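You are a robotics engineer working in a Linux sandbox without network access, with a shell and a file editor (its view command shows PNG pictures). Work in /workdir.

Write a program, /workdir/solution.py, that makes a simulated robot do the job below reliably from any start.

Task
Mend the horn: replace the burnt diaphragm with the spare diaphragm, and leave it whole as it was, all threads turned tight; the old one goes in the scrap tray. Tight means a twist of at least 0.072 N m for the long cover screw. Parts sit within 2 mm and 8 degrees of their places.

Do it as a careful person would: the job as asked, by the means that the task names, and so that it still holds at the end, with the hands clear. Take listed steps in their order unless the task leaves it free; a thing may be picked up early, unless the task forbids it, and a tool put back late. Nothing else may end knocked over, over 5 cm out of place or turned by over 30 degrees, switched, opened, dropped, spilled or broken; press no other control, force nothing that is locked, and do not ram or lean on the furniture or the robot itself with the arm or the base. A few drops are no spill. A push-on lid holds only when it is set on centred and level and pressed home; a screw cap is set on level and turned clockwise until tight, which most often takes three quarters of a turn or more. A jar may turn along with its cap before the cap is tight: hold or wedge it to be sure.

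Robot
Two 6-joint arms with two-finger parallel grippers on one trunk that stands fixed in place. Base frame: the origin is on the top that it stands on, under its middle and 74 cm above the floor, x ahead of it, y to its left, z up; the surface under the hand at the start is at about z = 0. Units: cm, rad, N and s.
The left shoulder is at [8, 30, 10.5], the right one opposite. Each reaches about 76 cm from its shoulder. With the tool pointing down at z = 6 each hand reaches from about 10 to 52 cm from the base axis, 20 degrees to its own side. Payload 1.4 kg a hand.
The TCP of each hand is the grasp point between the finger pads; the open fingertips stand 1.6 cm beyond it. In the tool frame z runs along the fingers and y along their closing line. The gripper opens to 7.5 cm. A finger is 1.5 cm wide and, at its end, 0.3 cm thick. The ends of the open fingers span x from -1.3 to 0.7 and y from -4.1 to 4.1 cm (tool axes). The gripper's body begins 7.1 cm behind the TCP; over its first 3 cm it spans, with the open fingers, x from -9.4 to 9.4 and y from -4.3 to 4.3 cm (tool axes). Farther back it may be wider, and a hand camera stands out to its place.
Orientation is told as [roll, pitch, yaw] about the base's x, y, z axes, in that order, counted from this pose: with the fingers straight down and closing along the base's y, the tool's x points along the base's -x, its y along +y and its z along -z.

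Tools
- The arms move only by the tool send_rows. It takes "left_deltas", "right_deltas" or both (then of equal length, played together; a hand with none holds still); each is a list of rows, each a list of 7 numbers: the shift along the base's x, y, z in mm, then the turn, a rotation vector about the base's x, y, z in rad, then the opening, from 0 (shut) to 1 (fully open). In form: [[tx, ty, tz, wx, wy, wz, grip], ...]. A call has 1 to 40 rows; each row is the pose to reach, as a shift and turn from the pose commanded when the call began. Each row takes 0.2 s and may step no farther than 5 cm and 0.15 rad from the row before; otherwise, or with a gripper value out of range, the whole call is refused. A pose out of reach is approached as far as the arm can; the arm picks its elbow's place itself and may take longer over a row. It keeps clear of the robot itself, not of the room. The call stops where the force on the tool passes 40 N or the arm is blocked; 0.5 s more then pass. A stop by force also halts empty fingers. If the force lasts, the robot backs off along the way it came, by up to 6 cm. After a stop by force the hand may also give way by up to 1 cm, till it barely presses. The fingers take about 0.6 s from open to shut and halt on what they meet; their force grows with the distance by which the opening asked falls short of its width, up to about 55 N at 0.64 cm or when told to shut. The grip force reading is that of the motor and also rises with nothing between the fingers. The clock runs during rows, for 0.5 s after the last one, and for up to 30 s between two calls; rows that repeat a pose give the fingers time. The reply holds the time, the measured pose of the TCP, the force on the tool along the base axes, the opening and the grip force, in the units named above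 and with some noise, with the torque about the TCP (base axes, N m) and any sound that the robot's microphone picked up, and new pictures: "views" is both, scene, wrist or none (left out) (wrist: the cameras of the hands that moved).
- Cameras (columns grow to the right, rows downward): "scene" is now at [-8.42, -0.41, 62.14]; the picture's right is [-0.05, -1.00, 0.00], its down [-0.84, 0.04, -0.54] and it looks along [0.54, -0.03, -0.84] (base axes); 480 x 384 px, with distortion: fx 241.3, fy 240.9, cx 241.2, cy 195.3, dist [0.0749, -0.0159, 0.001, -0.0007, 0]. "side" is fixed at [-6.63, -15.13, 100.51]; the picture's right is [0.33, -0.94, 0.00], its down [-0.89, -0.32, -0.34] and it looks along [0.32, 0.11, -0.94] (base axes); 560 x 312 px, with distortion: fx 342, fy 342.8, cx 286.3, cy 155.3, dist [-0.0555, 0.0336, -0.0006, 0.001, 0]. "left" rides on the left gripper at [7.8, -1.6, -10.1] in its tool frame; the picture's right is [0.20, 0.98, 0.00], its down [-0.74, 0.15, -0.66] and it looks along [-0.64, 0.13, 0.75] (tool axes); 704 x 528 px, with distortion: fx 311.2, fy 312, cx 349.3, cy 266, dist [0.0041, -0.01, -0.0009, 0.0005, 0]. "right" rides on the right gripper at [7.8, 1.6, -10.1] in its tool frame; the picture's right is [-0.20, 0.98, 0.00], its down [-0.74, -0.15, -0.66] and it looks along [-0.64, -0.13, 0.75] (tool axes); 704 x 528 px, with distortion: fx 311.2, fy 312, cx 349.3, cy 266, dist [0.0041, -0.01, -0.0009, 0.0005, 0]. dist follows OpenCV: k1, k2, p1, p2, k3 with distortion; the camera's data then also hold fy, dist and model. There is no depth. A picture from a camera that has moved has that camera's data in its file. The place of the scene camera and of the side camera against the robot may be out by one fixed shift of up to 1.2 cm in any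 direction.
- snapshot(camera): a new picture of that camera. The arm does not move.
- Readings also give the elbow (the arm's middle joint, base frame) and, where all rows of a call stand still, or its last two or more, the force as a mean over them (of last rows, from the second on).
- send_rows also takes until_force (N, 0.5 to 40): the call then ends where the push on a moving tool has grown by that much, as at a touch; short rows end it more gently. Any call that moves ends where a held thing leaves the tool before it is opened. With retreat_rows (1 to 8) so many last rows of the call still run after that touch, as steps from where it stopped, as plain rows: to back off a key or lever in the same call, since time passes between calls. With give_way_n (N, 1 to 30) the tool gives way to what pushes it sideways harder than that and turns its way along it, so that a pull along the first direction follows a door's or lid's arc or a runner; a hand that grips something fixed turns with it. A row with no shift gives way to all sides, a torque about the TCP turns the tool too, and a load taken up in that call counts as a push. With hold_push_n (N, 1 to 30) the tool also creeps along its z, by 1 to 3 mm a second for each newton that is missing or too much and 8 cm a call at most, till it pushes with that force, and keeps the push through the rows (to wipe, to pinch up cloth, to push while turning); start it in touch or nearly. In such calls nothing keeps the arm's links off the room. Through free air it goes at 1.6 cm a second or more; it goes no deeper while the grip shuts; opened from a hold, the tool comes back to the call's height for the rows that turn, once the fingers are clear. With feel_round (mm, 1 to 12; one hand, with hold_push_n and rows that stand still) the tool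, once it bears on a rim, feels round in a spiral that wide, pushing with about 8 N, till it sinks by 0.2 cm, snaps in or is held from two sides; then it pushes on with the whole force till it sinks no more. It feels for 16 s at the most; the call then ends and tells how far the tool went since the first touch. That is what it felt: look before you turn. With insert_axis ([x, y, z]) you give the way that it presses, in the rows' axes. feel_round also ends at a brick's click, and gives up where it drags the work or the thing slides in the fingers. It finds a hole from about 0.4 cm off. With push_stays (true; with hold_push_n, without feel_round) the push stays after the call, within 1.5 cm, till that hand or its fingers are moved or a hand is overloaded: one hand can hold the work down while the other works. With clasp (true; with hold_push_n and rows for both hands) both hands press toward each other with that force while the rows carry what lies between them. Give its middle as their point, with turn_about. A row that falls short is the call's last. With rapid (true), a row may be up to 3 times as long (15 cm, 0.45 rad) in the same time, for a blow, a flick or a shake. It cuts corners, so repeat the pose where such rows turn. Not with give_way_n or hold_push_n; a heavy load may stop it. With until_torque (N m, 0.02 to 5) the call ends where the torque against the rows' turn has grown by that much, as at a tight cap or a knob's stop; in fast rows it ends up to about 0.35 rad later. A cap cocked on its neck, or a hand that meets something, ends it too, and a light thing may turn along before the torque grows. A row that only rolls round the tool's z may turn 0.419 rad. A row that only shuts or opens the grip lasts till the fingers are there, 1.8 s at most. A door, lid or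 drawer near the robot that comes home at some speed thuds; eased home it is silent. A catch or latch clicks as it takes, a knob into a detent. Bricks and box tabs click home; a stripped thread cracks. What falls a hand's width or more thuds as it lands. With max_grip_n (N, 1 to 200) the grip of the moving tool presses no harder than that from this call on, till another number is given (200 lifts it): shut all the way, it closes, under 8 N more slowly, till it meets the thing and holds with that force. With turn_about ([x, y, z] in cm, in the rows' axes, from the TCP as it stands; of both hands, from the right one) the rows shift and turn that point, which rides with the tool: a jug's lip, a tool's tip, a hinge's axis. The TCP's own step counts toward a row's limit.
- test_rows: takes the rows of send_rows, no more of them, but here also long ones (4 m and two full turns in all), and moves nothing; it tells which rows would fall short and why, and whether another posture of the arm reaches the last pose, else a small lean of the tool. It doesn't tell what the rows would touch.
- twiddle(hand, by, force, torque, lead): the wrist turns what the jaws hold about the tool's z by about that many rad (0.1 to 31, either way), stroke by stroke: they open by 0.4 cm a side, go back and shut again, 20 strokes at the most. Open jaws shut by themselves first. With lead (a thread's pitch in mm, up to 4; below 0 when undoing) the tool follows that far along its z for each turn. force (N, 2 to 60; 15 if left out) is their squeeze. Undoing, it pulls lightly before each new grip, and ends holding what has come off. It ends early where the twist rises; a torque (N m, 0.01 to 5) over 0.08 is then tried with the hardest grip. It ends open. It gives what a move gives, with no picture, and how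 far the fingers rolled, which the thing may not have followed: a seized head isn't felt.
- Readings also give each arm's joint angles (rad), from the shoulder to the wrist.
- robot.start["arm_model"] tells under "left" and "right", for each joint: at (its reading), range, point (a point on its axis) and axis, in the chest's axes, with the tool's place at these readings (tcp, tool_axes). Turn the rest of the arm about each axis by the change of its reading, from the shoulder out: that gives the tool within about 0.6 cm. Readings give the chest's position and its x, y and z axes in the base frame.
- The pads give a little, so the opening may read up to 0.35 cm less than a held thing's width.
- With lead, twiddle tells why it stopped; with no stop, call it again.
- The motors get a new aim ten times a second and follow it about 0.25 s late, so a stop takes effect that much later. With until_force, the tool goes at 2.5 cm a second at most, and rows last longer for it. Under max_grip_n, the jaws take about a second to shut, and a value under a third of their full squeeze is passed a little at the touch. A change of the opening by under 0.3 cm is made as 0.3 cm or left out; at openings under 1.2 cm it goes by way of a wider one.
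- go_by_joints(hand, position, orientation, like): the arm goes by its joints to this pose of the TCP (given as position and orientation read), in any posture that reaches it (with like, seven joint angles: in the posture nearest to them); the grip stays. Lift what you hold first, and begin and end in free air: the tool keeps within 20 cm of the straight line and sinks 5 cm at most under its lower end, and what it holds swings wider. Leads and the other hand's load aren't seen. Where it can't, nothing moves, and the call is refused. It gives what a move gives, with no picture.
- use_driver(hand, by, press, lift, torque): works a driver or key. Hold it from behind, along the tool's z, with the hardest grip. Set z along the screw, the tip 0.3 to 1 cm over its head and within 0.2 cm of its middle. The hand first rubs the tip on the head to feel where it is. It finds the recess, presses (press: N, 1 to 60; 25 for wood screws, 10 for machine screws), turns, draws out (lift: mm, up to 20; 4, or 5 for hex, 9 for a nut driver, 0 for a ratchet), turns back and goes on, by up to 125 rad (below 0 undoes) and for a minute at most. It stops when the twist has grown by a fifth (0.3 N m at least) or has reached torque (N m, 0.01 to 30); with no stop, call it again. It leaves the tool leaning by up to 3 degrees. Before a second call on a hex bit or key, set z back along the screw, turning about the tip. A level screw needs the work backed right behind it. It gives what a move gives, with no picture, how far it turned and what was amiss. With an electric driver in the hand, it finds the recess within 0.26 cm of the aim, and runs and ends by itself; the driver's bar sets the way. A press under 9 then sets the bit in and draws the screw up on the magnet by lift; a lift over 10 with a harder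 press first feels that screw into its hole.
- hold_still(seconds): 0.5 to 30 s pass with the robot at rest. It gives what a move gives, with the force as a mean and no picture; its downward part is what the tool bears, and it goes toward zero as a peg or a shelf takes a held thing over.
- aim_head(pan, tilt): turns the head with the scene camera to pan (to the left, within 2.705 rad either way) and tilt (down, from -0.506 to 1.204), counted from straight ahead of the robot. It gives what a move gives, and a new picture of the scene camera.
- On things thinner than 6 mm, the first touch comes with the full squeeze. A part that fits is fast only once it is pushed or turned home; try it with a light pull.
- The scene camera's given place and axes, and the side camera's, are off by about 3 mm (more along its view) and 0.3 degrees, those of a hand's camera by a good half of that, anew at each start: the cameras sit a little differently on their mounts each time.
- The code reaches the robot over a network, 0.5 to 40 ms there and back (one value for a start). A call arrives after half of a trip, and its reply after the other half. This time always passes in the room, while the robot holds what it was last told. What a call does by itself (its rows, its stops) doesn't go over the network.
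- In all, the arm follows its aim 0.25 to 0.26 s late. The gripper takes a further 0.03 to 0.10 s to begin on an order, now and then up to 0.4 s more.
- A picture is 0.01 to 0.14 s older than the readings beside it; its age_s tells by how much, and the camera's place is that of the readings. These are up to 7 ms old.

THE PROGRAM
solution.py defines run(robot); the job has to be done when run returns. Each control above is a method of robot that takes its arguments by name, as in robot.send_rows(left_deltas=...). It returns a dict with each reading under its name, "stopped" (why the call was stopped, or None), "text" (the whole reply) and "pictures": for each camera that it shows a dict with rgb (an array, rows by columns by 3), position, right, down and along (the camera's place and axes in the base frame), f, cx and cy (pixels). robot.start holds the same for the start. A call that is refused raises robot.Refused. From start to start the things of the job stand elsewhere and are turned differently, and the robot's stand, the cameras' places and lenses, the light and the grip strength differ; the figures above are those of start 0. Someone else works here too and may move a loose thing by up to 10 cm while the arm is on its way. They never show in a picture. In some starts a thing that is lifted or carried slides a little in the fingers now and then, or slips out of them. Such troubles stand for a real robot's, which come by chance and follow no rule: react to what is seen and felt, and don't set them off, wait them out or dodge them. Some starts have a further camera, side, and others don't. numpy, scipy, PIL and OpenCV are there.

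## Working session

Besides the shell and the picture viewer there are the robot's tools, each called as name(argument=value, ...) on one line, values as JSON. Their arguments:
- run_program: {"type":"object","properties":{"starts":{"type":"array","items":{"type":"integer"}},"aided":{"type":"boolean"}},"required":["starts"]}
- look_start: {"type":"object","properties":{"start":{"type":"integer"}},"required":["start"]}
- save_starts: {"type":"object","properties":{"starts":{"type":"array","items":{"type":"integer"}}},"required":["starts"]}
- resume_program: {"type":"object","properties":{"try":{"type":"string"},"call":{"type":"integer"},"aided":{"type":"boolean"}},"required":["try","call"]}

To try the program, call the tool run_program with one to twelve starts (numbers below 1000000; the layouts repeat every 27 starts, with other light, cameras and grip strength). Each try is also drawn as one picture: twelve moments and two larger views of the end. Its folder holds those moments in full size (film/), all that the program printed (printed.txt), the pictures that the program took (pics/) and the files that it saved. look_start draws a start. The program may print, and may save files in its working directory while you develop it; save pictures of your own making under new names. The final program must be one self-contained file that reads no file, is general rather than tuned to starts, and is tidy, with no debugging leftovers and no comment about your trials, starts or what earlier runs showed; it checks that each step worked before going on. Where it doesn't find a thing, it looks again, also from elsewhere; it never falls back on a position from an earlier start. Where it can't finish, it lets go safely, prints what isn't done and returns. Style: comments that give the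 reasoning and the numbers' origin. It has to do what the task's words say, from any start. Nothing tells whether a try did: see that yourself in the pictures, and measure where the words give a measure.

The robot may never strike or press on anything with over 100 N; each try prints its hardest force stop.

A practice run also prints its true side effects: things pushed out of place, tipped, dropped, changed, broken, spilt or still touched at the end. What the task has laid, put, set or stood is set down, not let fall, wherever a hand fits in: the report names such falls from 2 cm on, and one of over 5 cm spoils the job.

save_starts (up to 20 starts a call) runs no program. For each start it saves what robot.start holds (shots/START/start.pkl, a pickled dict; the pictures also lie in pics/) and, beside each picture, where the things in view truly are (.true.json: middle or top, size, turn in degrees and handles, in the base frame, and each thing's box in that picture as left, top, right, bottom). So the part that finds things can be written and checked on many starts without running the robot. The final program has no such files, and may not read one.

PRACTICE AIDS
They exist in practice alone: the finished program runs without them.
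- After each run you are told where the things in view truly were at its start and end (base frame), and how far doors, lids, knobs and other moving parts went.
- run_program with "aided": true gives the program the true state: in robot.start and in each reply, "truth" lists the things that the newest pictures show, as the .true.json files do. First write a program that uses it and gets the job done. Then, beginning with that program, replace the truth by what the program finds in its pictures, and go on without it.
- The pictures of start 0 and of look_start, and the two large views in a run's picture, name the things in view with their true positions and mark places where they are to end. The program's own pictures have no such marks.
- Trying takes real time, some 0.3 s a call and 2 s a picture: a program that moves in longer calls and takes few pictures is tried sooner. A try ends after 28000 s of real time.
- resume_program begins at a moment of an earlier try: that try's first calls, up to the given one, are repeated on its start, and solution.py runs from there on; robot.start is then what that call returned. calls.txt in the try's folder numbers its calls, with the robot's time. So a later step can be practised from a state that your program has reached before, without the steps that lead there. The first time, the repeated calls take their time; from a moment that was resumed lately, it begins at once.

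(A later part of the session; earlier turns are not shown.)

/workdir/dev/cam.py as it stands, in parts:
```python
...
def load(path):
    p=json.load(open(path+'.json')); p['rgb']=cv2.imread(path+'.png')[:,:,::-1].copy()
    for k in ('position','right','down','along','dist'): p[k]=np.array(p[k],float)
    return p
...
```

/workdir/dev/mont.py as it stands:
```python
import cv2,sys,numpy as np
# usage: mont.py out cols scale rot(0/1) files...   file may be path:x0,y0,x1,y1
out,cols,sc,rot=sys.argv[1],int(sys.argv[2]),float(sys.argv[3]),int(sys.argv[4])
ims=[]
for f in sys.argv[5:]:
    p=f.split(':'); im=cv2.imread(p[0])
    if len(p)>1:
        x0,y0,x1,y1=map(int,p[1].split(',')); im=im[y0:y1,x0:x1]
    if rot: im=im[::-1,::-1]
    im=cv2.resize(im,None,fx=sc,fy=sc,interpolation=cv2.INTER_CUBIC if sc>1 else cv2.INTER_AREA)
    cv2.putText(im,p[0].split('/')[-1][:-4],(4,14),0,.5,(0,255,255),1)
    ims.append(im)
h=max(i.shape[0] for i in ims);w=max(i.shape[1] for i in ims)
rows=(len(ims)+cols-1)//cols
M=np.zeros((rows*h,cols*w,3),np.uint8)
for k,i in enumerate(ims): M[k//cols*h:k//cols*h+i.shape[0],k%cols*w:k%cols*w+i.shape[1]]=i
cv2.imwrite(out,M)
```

View /workdir/v/a.png

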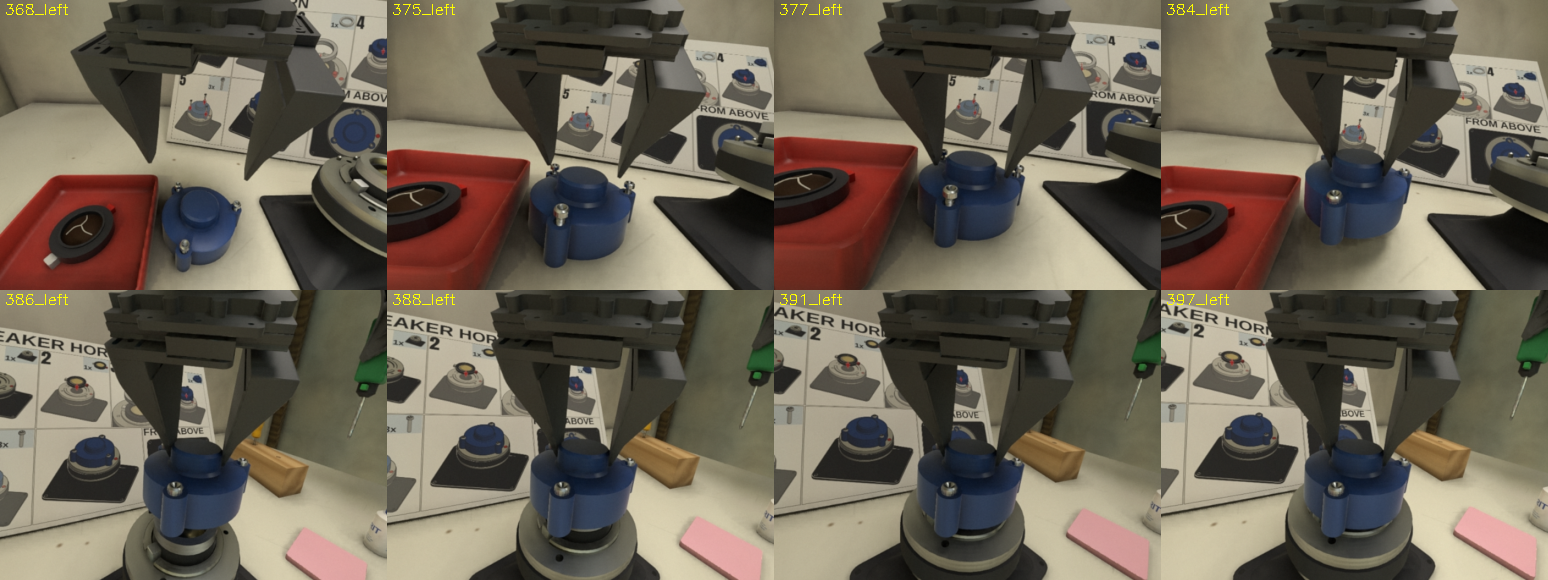

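```bash
cd /workdir; cat src/d_models.py src/f_parts.py
```

```text
# ---------------------------------------------------------------- models
# Sizes were measured from pictures taken all round each thing.

# The horn: origin on the table under its axis, x toward the far screw, red dot toward -y.
PLATE = 7.8
BOLTS = [4.1 * np.array([np.cos(a), np.sin(a)]) for a in np.radians([0, 120, -120])]
HORN = [Box('black', 6, 8, (0, .4), trim=1, step=.5),
        Drum('black', 4.8, (0, 1.6), edges=''), Drum('black', 3., (0, 4.8), edges=''),
        Drum('steel', 5., (4.8, 5.4)), Drum('black', 5.2, (5.4, 7)), Drum('steel', 5., (7, PLATE)),
        Drum('steel', 3.45, (PLATE, PLATE + .35), bore=2.94, edges=''),
        Drum('red', .36, (PLATE, PLATE + .01), (0, -4.46), edges='t', step=.15),
        Drum('black', 1.76, (PLATE, PLATE + .01), edges='t'),
        *[Drum('black', .23, (PLATE, PLATE + .01), at, edges='t') for at in BOLTS]]

# The horn's parts, each with its origin in the middle of its underside.
COVER = [Drum('blue', 3.955, (0, 2.41)), Drum('blue', 1.945, (2.2, 3.75), edges='s'),
         Drum('blue', 1.795, (3, 4), edges='t'), *[Drum('blue', .725, (0, 2.49), at) for at in BOLTS],
         *[Drum('chrome', .45, (2.5, 3.3), at, edges='') for at in BOLTS]]
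RING = [Drum('bright', 2.8, (-.03, .87), bore=2.08, edges='tbsij', step=.2)]
FRAME = [Drum('black', 2.8, (.03, 1.17), bore=1.83, step=.2), Drum('black', 2., (1, 1.33), bore=1.83, edges='i'),
         Box('red', .43, (-3.5, -2.6), (.03, .84), step=.12), Box('bright', .43, (2.6, 3.5), (.03, .84), step=.12)]
SPARE = [*FRAME, Drum('gold', 1.63, (0, 1.04), edges='')]
BURNT = [*FRAME, Drum('black', 1.83, (0, 1.04), edges='')]

# The driver: origin at its tip, z up the shaft, the way bar's green end toward +y.
BAR = 10.25
DRIVER = [Box('green', 2.09, 2.09, (11.22, 22), fillet=.6), Box('black', 2.11, 1.3, (12.66, 19.09), step=.2),
          Drum('black', 1.43, (9.6, 11.22), edges='s', step=.15), Drum('black', 1., (8.6, 9.6), edges=''),
          Box('green', .4, (0, 3), (BAR - .5, BAR + .5), step=0), Box('red', .4, (-3, 0), (BAR - .5, BAR + .5), step=0),
          Rod(.3, (2.3, 8.6)), Rod(.27, (.5, 2.3))]

# The other things, each with its origin on the table under its middle. The tool block lies along x
# and has the plain screwdriver in its far hole; STAND is the place of the driver's tip in it.
STAND = np.array([-4.15, 0, .6])
BLOCK = [Box('wood', 9.5, 3.5, (0, 7), step=.5), Drum('chrome', .3, (7, 10), (4.15, 0), edges=''),
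         Drum('yellow', 1.5, (10, 19.6), (4.15, 0), edges='')]
TRAY = [Box('red', 6.2, 6.2, (0, .4), step=0),
        *[Box('red', x, y, (0, 3), trim=.5, step=.5) for wall in ((-6.5, -6.2), (6.2, 6.5))
          for x, y in ((wall, 6.5), (6.5, wall))]]
SCREW_BLOCK = [Box('wood', 2, 4.8, (0, 2.6))]
PAD = [Box('pink', 4, 4, (0, .8))]
BOTTLE = [Drum('bright', 1.7, (0, 6), edges='s'), Drum('blue', .95, (6.4, 8.2))]

MODELS = {'horn': HORN, 'cover': COVER, 'ring': RING, 'burnt diaphragm': BURNT, 'spare diaphragm': SPARE,
          'driver': DRIVER, 'tool block': BLOCK, 'scrap tray': TRAY, 'pad': PAD,
          'screw block': SCREW_BLOCK, 'bottle': BOTTLE}

# How a thing is picked out where its place isn't known: the colour of a patch on it, the patch's
# middle in the thing's axes, its area in cm2, and the turns in degrees from which a fit is tried.
SIGNS = {
    'horn': ('blue', (0, 0, 10), (20, 110), (-30, 0, 30)),
    'tool block': ('wood', (0, 0, 5), (50, 400), (-60, -40, -20, 0, 20, 40, 60)),
    'scrap tray': ('red', (0, 0, 1.5), (50, 260), (-30, 0, 30)),
    'screw block': ('wood', (0, 0, 1.5), (20, 80), (-60, -30, 0, 30, 60, 90)),
    'pad': ('pink', (0, 0, .6), (20, 90), (-30, 0, 30)),
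    'bottle': ('blue', (0, 0, 7.5), (1.5, 9), (0,)),
    'cover': ('blue', (0, 0, 2), (20, 110), (-40, 0, 40))}

# The robot's own fixed parts: the post of the head with its flange, and the foot of each arm with
# the space over its mounting plate that the robot keeps the hands out of (mapped with test_rows).
FIXTURES = [Drum('black', 3.5, (0, 70)), Drum('black', 6, (0, 2)),
            *[Drum('black', 5.5, (0, 15), (6, y)) for y in (30, -30)],
            *[Box('black', (1, 9.5), (y - 9.7, y + 9.7), (0, 4.8)) for y in (30, -30)]]


# ---------------------------------------------------------------- handling the horn's parts

# seat: height of its underside in the horn. grip: height of the pinch on it; the fingers end 0.85 cm
# lower, just above what lies beneath. hover: height over the seat at which it touches nothing yet.
# The weights (N) are reckoned from how far the wrist gives under each.
Part = collections.namedtuple('Part', 'seat grip width opening squeeze hover weight')
DIAPHRAGM = Part(PLATE, 1.37, 5.4, 7.5, 15, .7, .1)
PARTS = {'cover': Part(PLATE, 3.45, 3.9, 5.4, 20, 1.05, .9), 'ring': Part(9., 1.1, 5.4, 7.5, 15, .5, .3),
         'burnt diaphragm': DIAPHRAGM, 'spare diaphragm': DIAPHRAGM}

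# A way to hold a part: the arm, and the pose of its hand in the part's axes.
Grip = collections.namedtuple('Grip', 'arm pose')


class Fitter(Bench):
    """Moves parts between the horn and the table."""

    def __init__(self, robot):
        super().__init__(robot)
        self.failed = []    # (arm, pose of its hand) of each grip that went wrong
        self.blocked = []   # the spots where a part could not be lowered to the table
        self.knocked = False    # whether something has fallen since the parts in the horn were looked at

    def seat_of(self, part):
        return self.horn.pose @ shift(z=PARTS[part.name].seat)

    def cramped(self, place):
        """Whether a place is so near an arm's foot that the robot's guard may refuse a grip there."""
        return min(arm.range_of(place) for arm in self.arms) < 21

    def opening(self, part, place):
        return PARTS[part.name].width + 1 if self.cramped(place) else PARTS[part.name].opening

    def space(self, part, grip, place):
        """The room round the open hand at a part in that place, and on its way down; -1 if it is out of reach."""
        arm, pose = grip.arm, place @ grip.pose
        if abs(wrap(heading_of(pose) - arm.bearing(pose[:3, 3]))) > 1.8:
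            return -1
        low = arm.reach(pose)
        high = None if low is None else arm.solve(shift(z=5) @ pose, low)
        if high is None:
            return -1
        hand = hand_spheres(arm.mirror, self.opening(part, place), False)
        return self.room(arm, np.linspace(low, high, 3), hand, [part, *self.making_way(arm)]).min()

    def grips(self, part, options, place, needed=.7):
        """The grips (arm, heading, tilt) of options for which there is room with the part in that place.

        The roomiest come first, but those like one that has failed come last.
        """
        def failures(grip):
            return sum(arm is grip.arm and np.linalg.norm(gap(place @ grip.pose, pose) * np.repeat([1, 10], 3)) < 3
                       for arm, pose in self.failed)

        grips = [Grip(arm, hand_pose(PARTS[part.name].grip * UP, heading, tilt) @ shift(*-PINCH))
                 for arm, heading, tilt in options]
        rated = [(min(self.space(part, grip, place), 2), grip) for grip in grips]
        rated.sort(key=lambda pair: 5 * failures(pair[1]) - pair[0])
        return [grip for space, grip in rated if space > needed]

    def permitted(self, part, grips):
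        """Those of the grips that the robot's guard allows where the part lies."""
        if not self.cramped(part.pose):
            return grips
        for arm in self.arms:
            self.stand_back(arm)
            if not arm.held:
                arm.grip(self.opening(part, part.pose))
        return [grip for grip in grips if grip.arm.permits(part.pose @ grip.pose)]

    def horn_heading(self):
        """The left hand's heading at the horn: straight from its arm, but well off the diaphragm's tabs."""
        return np.clip(self.left.bearing(self.horn.pose[:3, 3]) - yaw_of(self.horn.pose), -1.3, -.9)

    def horn_grips(self, part, place, needed=.7):
        """The left hand's grips on a part in that place that also serve at the horn."""
        # Leaning more reaches farther, but brings the hand's camera within 1.5 cm of the table.
        lean = np.interp(self.left.range_of(self.horn.pose), (52, 57), (.6, .76))
        options = [(self.left, self.horn_heading() + swing, lean) for swing in (0, -.1, .1, -.2, .2)]
        return [grip for grip in self.grips(part, options, place, needed)
                if self.left.reach(shift(z=5) @ self.seat_of(part) @ grip.pose) is not None]

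    def any_grips(self, part, arms):
        """The grips by which a part can be lifted from where it lies."""
        if part.holder is self.horn:
            return self.horn_grips(part, part.pose)
        # Closing within 40 degrees of the line of a diaphragm's tabs would meet the tabs.
        headings = [a for a in np.radians(range(0, 360, 15)) if part not in self.diaphragms or abs(np.sin(a)) > .64]
        options = []
        for arm, tilt in itertools.product(arms, (.3, .1, .6, .75, -.2, -.4)):
            ahead = arm.bearing(part.pose[:3, 3]) - yaw_of(part.pose)
            options += [(arm, heading, tilt) for heading in sorted(headings, key=lambda a: abs(wrap(a - ahead)))]
        return self.permitted(part, self.grips(part, options, part.pose))

    def spots(self, part):
        """Free places on the table in easy reach of the left hand, the roomier and nearer first."""
        foot = self.left.points[0] * [1, 1, 0]
        spots = np.array([foot + radius * np.array([np.cos(a), np.sin(a), 0])
                          for radius in range(26, 47, 4) for a in np.arange(-1.5, .9, .1)])
        gaps = [self.left_end - spots[:, 1], *(solid.distance(spots) for solid in FIXTURES + self.blocked)]
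        for thing in self.known(part):
            gaps += [solid.distance(apply(inv(thing.pose), spots)) for solid in thing.solids]
            if thing is self.tray or thing.name in PARTS and thing.holder is None:
                # The hand's camera needs the 14 cm before each thing that the hand has yet to visit.
                toward = (foot - thing.pose[:3, 3]) / np.linalg.norm(foot - thing.pose[:3, 3])
                gaps.append(cdist(spots, thing.pose[:3, 3] + np.outer([6, 10, 14], toward)).min(1) - 2.5)
        free = np.min(gaps, 0) - abs(part.corners[:, :2]).max()
        cost = .1 * np.linalg.norm(spots - part.pose[:3, 3], axis=1) - np.minimum(free, 4)
        usable = (free > 1.5) & (spots[:, 0] < self.back - 6)
        return [spots[k] for k in np.argsort(cost) if usable[k] and not self.cramped(upright(spots[k]))]

    def waiting_place(self, part, grips):
        """One of the grips, and a place for a part from which the left hand can later put it into the horn.

        If no single move turns it far enough, this gives one that turns it part of the way.
        """
        spots = self.spots(part)[:40]
        for needed, turns in ((1.9, (0, .35, -.35, .7, -.7)), (1.1, (0, .35, -.35, .7, -.7, 1.4, -1.4, 2.1, -2.1))):
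            for turn, spot in itertools.product(turns, spots):
                place = upright(spot, self.left.bearing(spot) - self.horn_heading() + turn)
                if abs(turn) > 1 or self.horn_grips(part, place, needed):
                    for grip in grips:
                        if self.space(part, grip, place) > needed:
                            return grip, place
        raise GiveUp(f'there is no room to move the {part.name}')

    def approach(self, part, grip):
        """Bring the open fingers round a part, looking on the way; False if that doesn't come off."""
        arm = grip.arm
        self.stand_back(arm.other)
        self.travel(arm, arm.above(part.pose @ grip.pose, 5))
        arm.grip(self.opening(part, part.pose))
        for rise in (2, .2, None):
            if part not in self.see(arm, *self.sights(part)):
                return False
            if rise is not None:
                arm.go(arm.above(part.pose @ grip.pose, rise), pace=.8)
        arm.settle(part.pose @ grip.pose, (.15, .15, .1), .025)
        return np.linalg.norm(gap(arm.pose, part.pose @ grip.pose)[:3]) < .5

    def sights(self, part):
        return [self.horn, part] if part.holder is self.horn else [part]

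    def pick(self, part, grip):
        """Take a part and lift it clear; False if it wasn't where expected or wasn't caught."""
        arm, size, holder, opening = grip.arm, PARTS[part.name], part.holder, self.opening(part, part.pose)
        if self.approach(part, grip):
            arm.grip(0, max_grip_n=size.squeeze)
            if abs(arm.width - size.width) < .35:
                self.take(arm, part)
                arm.forces['weight'] = (part.local[:3, 3], size.weight * UP)
                if part is not self.cover or holder is None or self.cover_comes_free():
                    arm.dip(3)
                    self.check_load(arm, *[holder] * bool(holder))
                    return True
                arm.dip(size.seat - part.pose[2, 3])
                part.hand_to(holder)
                arm.let_go(opening)
                arm.dip(3)
                raise HeldDown('a screw holds the cover down')
            arm.grip(opening)
        self.failed.append((arm, part.pose @ grip.pose))
        arm.dip(3)
        arm.grip(7.5)
        return False

    def cover_comes_free(self):
        """Lift the cover a little. If a screw holds, it stays down, tilts, or drags the light horn along."""
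        before = self.horn.pose
        if self.left.dip(1.6) > .7 or not self.check_load(self.left, self.horn):
            return False
        lift = gap(self.seat_of(self.cover), self.cover.pose)
        return lift[2] > .8 and np.linalg.norm(lift[3:5]) < .15 and np.linalg.norm(gap(before, self.horn.pose)[:3]) < .5

    def take(self, arm, thing):
        """The fingers have closed on a thing, which moves it a little."""
        arm.held, arm.held_width = thing, arm.width
        thing.hand_to(arm)
        thing.loosen([.1, .1, .05, .02, .02, .03])

    def check_load(self, arm, *others):
        """Look how the held part sits in the fingers now; gives those of the others that were seen."""
        view, part = self.picture(arm), arm.held
        part.loosen(SLIDE, in_fingers=True)
        self.fit(view, arm, part)
        return [thing for thing in others if self.fit(view, arm, thing)]

    def set_down(self, arm, place):
        """Stand the held part on the table or in the tray; False, and still held, if it doesn't come down."""
        part = arm.held
        self.travel(arm, arm.above(place @ inv(part.local), 4.5))
        self.check_load(arm)
        arm.go(arm.above(place @ inv(part.local), 1.2))
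        # Aiming 2.5 mm too low makes sure of the touch and presses with a newton or two.
        if arm.dip(place[2, 3] - part.pose[2, 3] - .25) > 1:
            self.blocked.append(Drum('table', 2, (0, 1), place[:2, 3]))
            arm.dip(3.5)
            return False
        part.put(upright([*part.pose[:2, 3], place[2, 3]], yaw_of(part.pose)), FLAT + [.4, .4, 0, 0, 0, .03])
        arm.let_go(self.opening(part, place), gently=True)
        arm.dip(3.5)
        self.see(arm, part)
        arm.grip(7.5)
        return True

    def sits(self, part):
        """Whether a part is within 1.6 mm of its seat, level to 2 degrees and turned by less than 5.

        The task allows 2 mm and 8 degrees; the rest is left for the camera's error.
        """
        miss = gap(self.seat_of(part), part.pose)
        turn = 0 if part is self.ring else abs(miss[5])
        return np.linalg.norm(miss[:3]) < .16 and np.linalg.norm(miss[3:5]) < .035 and turn < .09

    def hover(self, part, rise):
        """The left hand's pose that has a part that far over its seat: the cover level, the others ready to dip."""
        seated = self.seat_of(part) @ inv(part.local)
        if part is self.cover:
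            return shift(z=rise) @ seated
        # As the wrist gives, a dip ends about 0.8 mm farther out than it is aimed.
        short = rot(heading_of(seated) * UP) @ [-.08, 0, 0]
        return self.left.above(shift(*short) @ seated, rise, part.local[:3, 3])

    def line_up(self, part):
        """Bring the held part just over its seat; False if the horn is lost from sight on the way."""
        arm, low = self.left, PARTS[part.name].hover
        self.travel(arm, self.hover(part, 5))
        # On the way down the hand overshoots by 3 mm, and by as much again with its first correction.
        for rise in (2.8, low + (.65 if part is self.cover else .3), None):
            if not self.check_load(arm, self.horn):
                return False
            if rise is not None:
                arm.go(self.hover(part, rise), pace=.8)
        # The cover's screws find their holes from 3 mm off; the other parts stay where they are put.
        near = .1 if part is self.cover else .06
        for _ in range(4):
            arm.settle(self.hover(part, low), (near, near, 2 * near), .012, part.local[:3, 3])
            if len(self.see(arm, self.horn, part)) < 2:
                return False
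            miss = np.linalg.norm((part.pose - self.hover(part, low) @ part.local)[:2, 3])
            if miss < 1.5 * near:
                break
        return miss < 2.5 * near

    def seat(self, part):
        """Set the held part into the horn and let go; True if it then sits in its place."""
        arm, size = self.left, PARTS[part.name]
        for _ in range(3):
            if self.line_up(part):
                break
            arm.dip(size.seat + 5 - part.pose[2, 3])
            self.inspect(self.horn, arm)
        else:
            raise GiveUp(f'the {part.name} could not be lined up with the horn')
        # The cover's screws hang 5 mm out of it. If it is held while they enter their threads, they are
        # wrenched aside and jam. So it is let go with their tips just over the holes, and they guide it home.
        if part is not self.cover:
            arm.dip(size.seat - part.pose[2, 3] - .05, part.local[:3, 3])
        part.put(upright(size.seat * UP, yaw_of(inv(self.horn.pose) @ part.pose)), np.repeat([.15, .03], 3), self.horn)
        arm.let_go(size.opening, gently=part is not self.cover)
        arm.dip(3)
        seen = self.see(arm, self.horn, part)
        arm.grip(7.5)
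        return len(seen) == 2 and self.sits(part)

    def nearest_arms(self, part):
        return sorted((arm for arm in self.arms if not arm.held), key=lambda arm: arm.range_of(part.pose))

    def persist(self, part, attempt):
        """Repeat an attempt at a part till it works, finding the part anew each time."""
        for _ in range(9):
            if part.holder is None:
                self.inspect(part, *self.nearest_arms(part))
            try:
                if attempt(part):
                    return
            except Dropped as trouble:
                print(f'{trouble}; looking for it')
                self.recover(part)
            if part.holder is self.horn and not self.in_horn(part):
                self.recover(part)
        raise GiveUp(f'the {part.name} could not be moved')

    def recover(self, part):
        """A part has fallen: it is looked for under the hand, all over the table, and in the horn."""
        holder, part.last_seen, fell = part.holder, part.pose, inv(self.horn.pose) @ part.pose
        part.put(upright([*part.pose[:2, 3], 0], yaw_of(part.pose)), ASLANT + [2, 2, 0, 0, 0, .3])
        self.knocked = True
        if holder in self.arms:
            holder.let_go(7.5)
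            holder.dip(3)
        try:
            self.inspect(part, *self.nearest_arms(part))
        except GiveUp:
            lead = part.pose
            if not self.find_in_horn(part, fell):
                part.put(lead, ASLANT + [2, 2, 0, 0, 0, .3])
                raise

    def find_in_horn(self, part, fell):
        """Whether a part that fell from that pose over the horn is seen in its seat or near it."""
        for share in (0, .5, 1):
            place = upright([*share * fell[:2, 3].clip(-4, 4), PARTS[part.name].seat], yaw_of(fell))
            part.put(place, ASLANT + [.7, .7, 0, 0, 0, .2], self.horn)
            if self.in_horn(part):
                return True
        return False

    def in_horn(self, part):
        """Look at the horn; True if a part is seen about where it is thought to lie in it."""
        self.inspect(self.horn, self.left)
        # The ring's outline also fits the diaphragm, but then comes out far lower than its seat.
        return bool(self.see(self.left, part)) and part.local[2, 3] > PARTS[part.name].seat - .25

    def park_part(self, part):
        """Move a part to where it can wait for the left hand."""
        grip, place = self.waiting_place(part, self.any_grips(part, self.nearest_arms(part)))
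        if not self.pick(part, grip):
            return False
        while not self.set_down(grip.arm, place):
            place = self.waiting_place(part, [grip])[1]
        return True

    def make_ready(self, part):
        """True if the left hand can take a part the right way round for the horn; else it is moved."""
        if not self.cramped(part.pose) and self.horn_grips(part, part.pose, 1):
            return True
        self.park_part(part)
        return False

    def in_tray(self, part):
        return abs(gap(self.tray.pose, part.pose)[:2]).max() < 4.5

    def scrap(self, part):
        """Lay a part in the middle of the scrap tray."""
        self.inspect(self.tray, self.left)
        grips = self.any_grips(part, [self.left])
        if not grips:
            # It may have slipped into the tray and lie too near a wall for the fingers.
            return self.in_tray(part)
        if not self.pick(part, grips[0]):
            return False
        for _ in range(3):
            self.inspect(self.tray, self.left)
            floor = apply(self.tray.pose, .4 * UP)
            places = [upright(floor, self.left.bearing(floor) - heading_of(grips[0].pose) + turn)
                      for turn in (0, .3, -.3, .6, -.6)]
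            if self.set_down(self.left, max(places, key=lambda place: min(self.space(part, grips[0], place), 1.3))):
                return self.in_tray(part)
        raise GiveUp(f'the {part.name} does not come down into the tray')

    def install(self, part):
        """Put a part into the horn."""
        beneath = {self.ring: self.spare, self.cover: self.ring}.get(part)
        if part.holder is None and beneath and self.knocked:
            self.knocked = False
            if not self.in_horn(beneath):
                self.recover(beneath)
            if not self.sits(beneath):
                self.persist(beneath, self.install)
            return False
        if part.holder is None and not self.make_ready(part):
            return False
        grips = self.horn_grips(part, part.pose)
        return bool(grips) and self.pick(part, grips[0]) and self.seat(part)
```

```bash
cd /workdir; P=runs/072_start201/pics; python dev/mont.py v/a.png 3 1.7 1 $P/391_left.png:180,0,500,290 $P/397_left.png:180,0,500,290 $P/401_left.png:180,0,500,290; grep -n "" runs/072_start201/calls.txt | sed -n '360,382p' | cut -d: -f2 | tr '\n' ';'
```

```text
360 587.9 s send_rows;361 588.8 s send_rows;362 594.5 s send_rows;363 595.6 s send_rows;364 596.3 s send_rows;365 599.5 s send_rows;366 600.7 s send_rows;367 601.8 s send_rows;368 604.1 s send_rows;369 604.8 s send_rows;370 605.9 s send_rows;371 606.8 s send_rows;372 608.5 s send_rows;373 610.3 s send_rows;374 612.0 s send_rows;375 613.7 s send_rows;376 616.7 s send_rows;377 617.4 s send_rows;378 618.3 s send_rows;379 619.6 s send_rows;380 623.2 s send_rows;381 626.7 s send_rows;382 627.4 s send_rows;
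```

View /workdir/v/a.png

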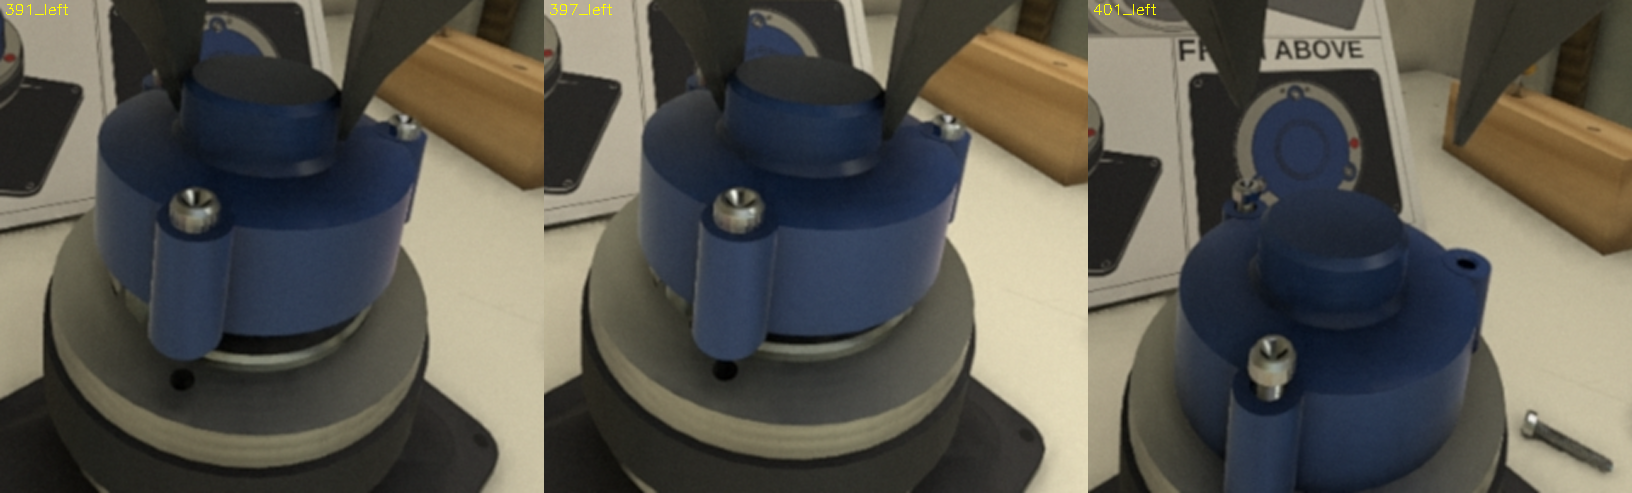

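View /workdir/runs/072_start206/film.png

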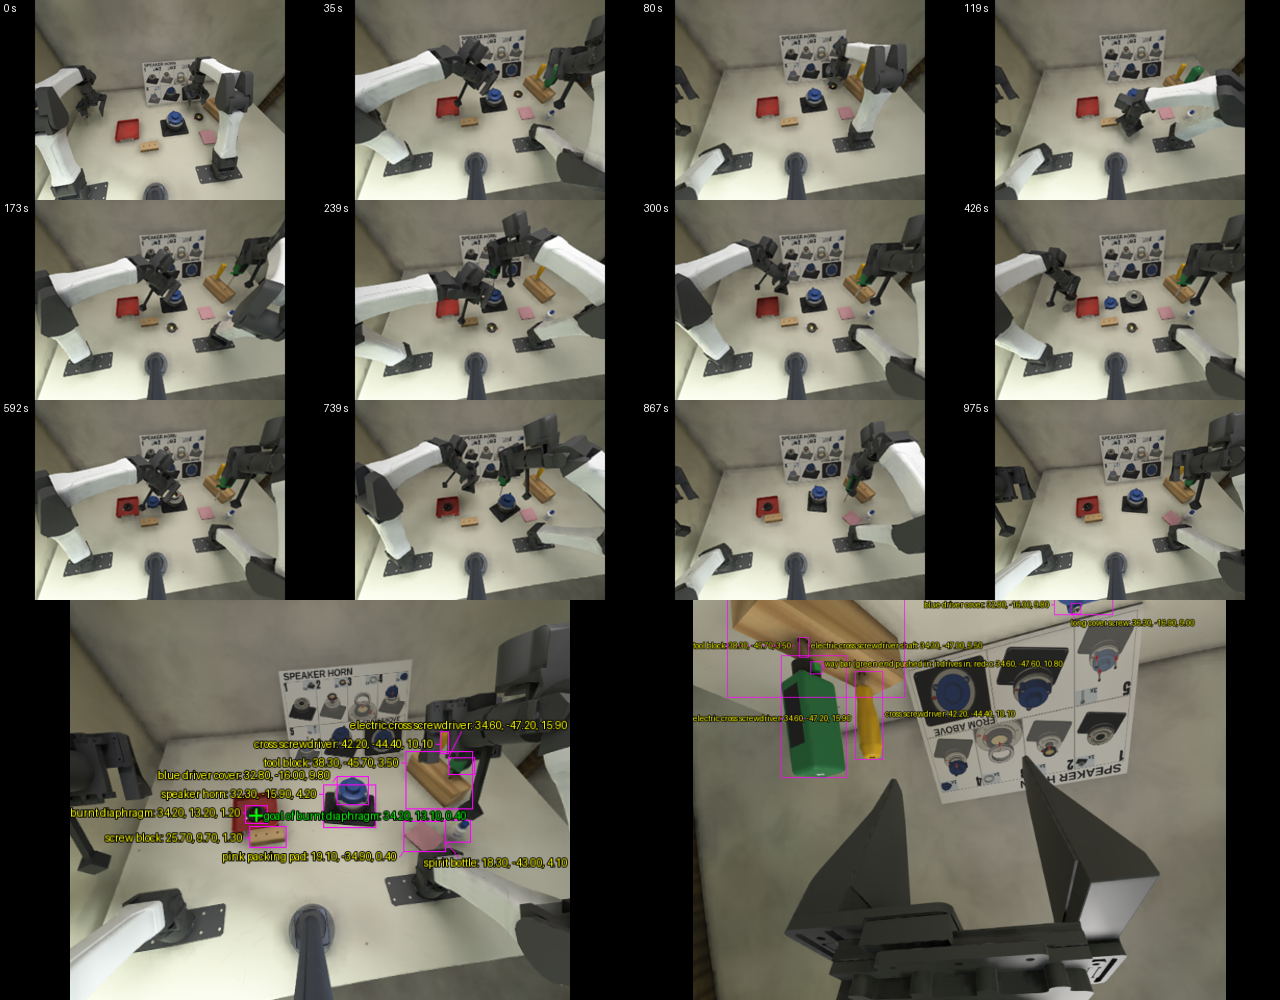

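```bash
cd /workdir; ls runs/072_start206/pics/*.png | xargs -n1 basename | sed 's/.png//;s/_left/l/;s/_right/r/;s/_scene/S/' | tr '\n' ' '
```

```text
000l 000r 000S 000_side 012S 018l 022r 025r 029r 031r 039r 041r 045r 047r 050r 066r 070r 081r 084r 087r 089r 090r 093r 095r 097r 102r 108r 111l 114r 117l 120l 125l 130l 141l 146l 149r 151l 155l 163l 169l 179l 185l 187r 189l 193l 201l 206l 217l 222l 227l 229l 231l 241l 245l 248l 258l 263l 265l 267l 275l 278l 288l 291l 295l 297l 299l 308l 311l 313l 323l 327l 330l 332l 334l 341l 344l 346l 348l 351l 360l 364l 367l 369l 371l 378l 381l 383l 385l 387l 396l 399l 403l 405l 407l 413l 420l 421l 424l 425l 427l 431l 433l 435l 441l 444l 446l 448l 450l 455l 459r 460r 464l 469l 477r 478r 482l 486r 488l 491l 495l 500l 509l 514l 517r 519l 522l 527l 532l 537l 542l 545r 547l 550l 555l 560l 570l 575l 577r 580l 583l 585l 590l 600l 605l 609r 611r 613r 632l 634l 636l 650l 653l 655l 657l 669l 
```

```bash
cd /workdir; P=runs/072_start206/pics; python dev/mont.py v/a.png 4 0.55 1 $(for n in 399 407 413 420 421 424 425 427 431 433 435 441; do echo $P/${n}_left.png; done); for n in 399 403 405 407 413 420 421 424 425 427 431 433 435 441 444; do python -c "
import json;d=json.load(open('$P/${n}_left.json'));print($n,d['position'],d['along'])"; done
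```

```text
399 [25.42, 7.04, 18.16] [0.6495, -0.5278, -0.5473]
403 [24.78, 7.35, 11.61] [0.76, -0.6344, -0.1414]
405 [24.91, 7.03, 9.73] [0.7457, -0.636, -0.1984]
407 [24.63, 7.38, 8.28] [0.7349, -0.6268, -0.2591]
413 [24.8, 7.39, 10.36] [0.7493, -0.6352, -0.1874]
420 [26.47, 6.09, 18.45] [0.6602, -0.5314, -0.5308]
421 [26.47, 6.09, 18.45] [0.6602, -0.5314, -0.5308]
424 [20.44, 2.23, 19.88] [0.5864, -0.7627, -0.2728]
425 [20.44, 2.23, 19.88] [0.5864, -0.7627, -0.2728]
427 [26.31, 5.71, 18.54] [0.6562, -0.5389, -0.5281]
431 [26.07, 6.71, 11.64] [0.7167, -0.6831, -0.1407]
433 [26.21, 6.34, 9.85] [0.7037, -0.6819, -0.1993]
435 [25.9, 6.4, 8.19] [0.6957, -0.6743, -0.2479]
441 [26.08, 6.44, 10.3] [0.7088, -0.683, -0.1765]
444 [24.53, -4.77, 21.58] [0.5913, -0.771, -0.2366]
```

View /workdir/v/a.png

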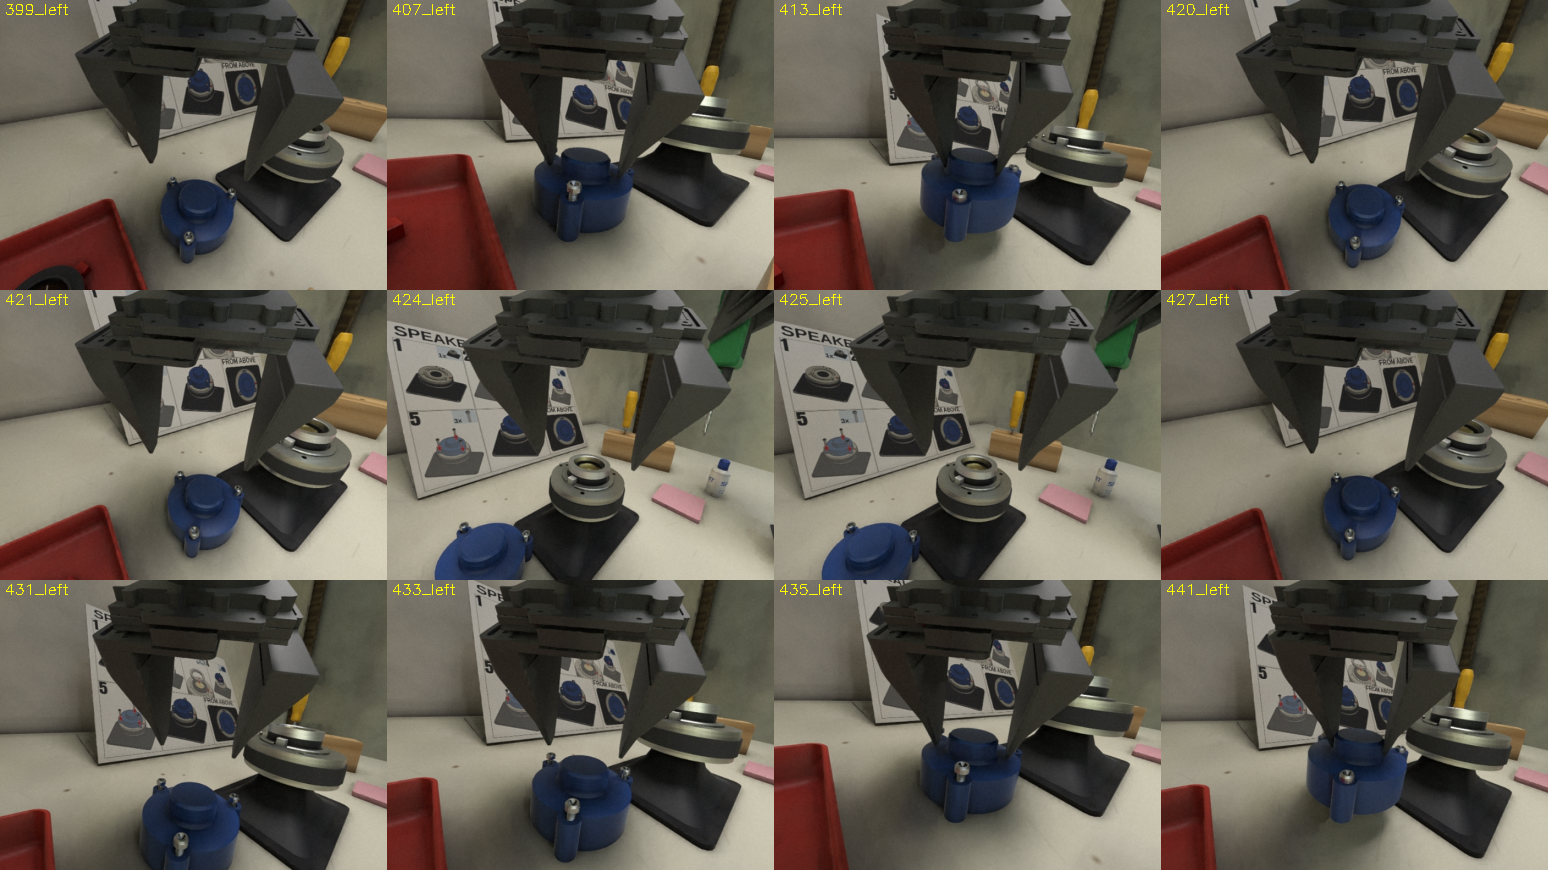

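```bash
cd /workdir; P=runs/072_start206/pics; python dev/mont.py v/a.png 4 0.55 1 $(for n in 488 495 500 509 514 519 522 532; do echo $P/${n}_left.png; done); sed -n '440,482p' runs/072_start206/calls.txt | cut -d' ' -f1,2 | tr '\n' ';'
```

```text
440 700.2;441 702.2;442 706.1;443 706.9;444 708.0;445 709.0;446 709.9;447 710.6;448 711.9;449 712.8;450 714.0;451 715.1;452 715.8;453 716.9;454 717.9;455 718.8;456 719.7;457 720.6;458 721.5;459 722.5;460 724.0;461 724.7;462 726.3;463 727.8;464 728.9;465 729.9;466 730.6;467 739.4;468 740.1;469 742.0;470 742.7;471 744.7;472 748.2;473 749.0;474 750.2;475 751.1;476 752.0;477 753.0;478 753.7;479 755.0;480 755.9;481 756.8;482 757.9;
```

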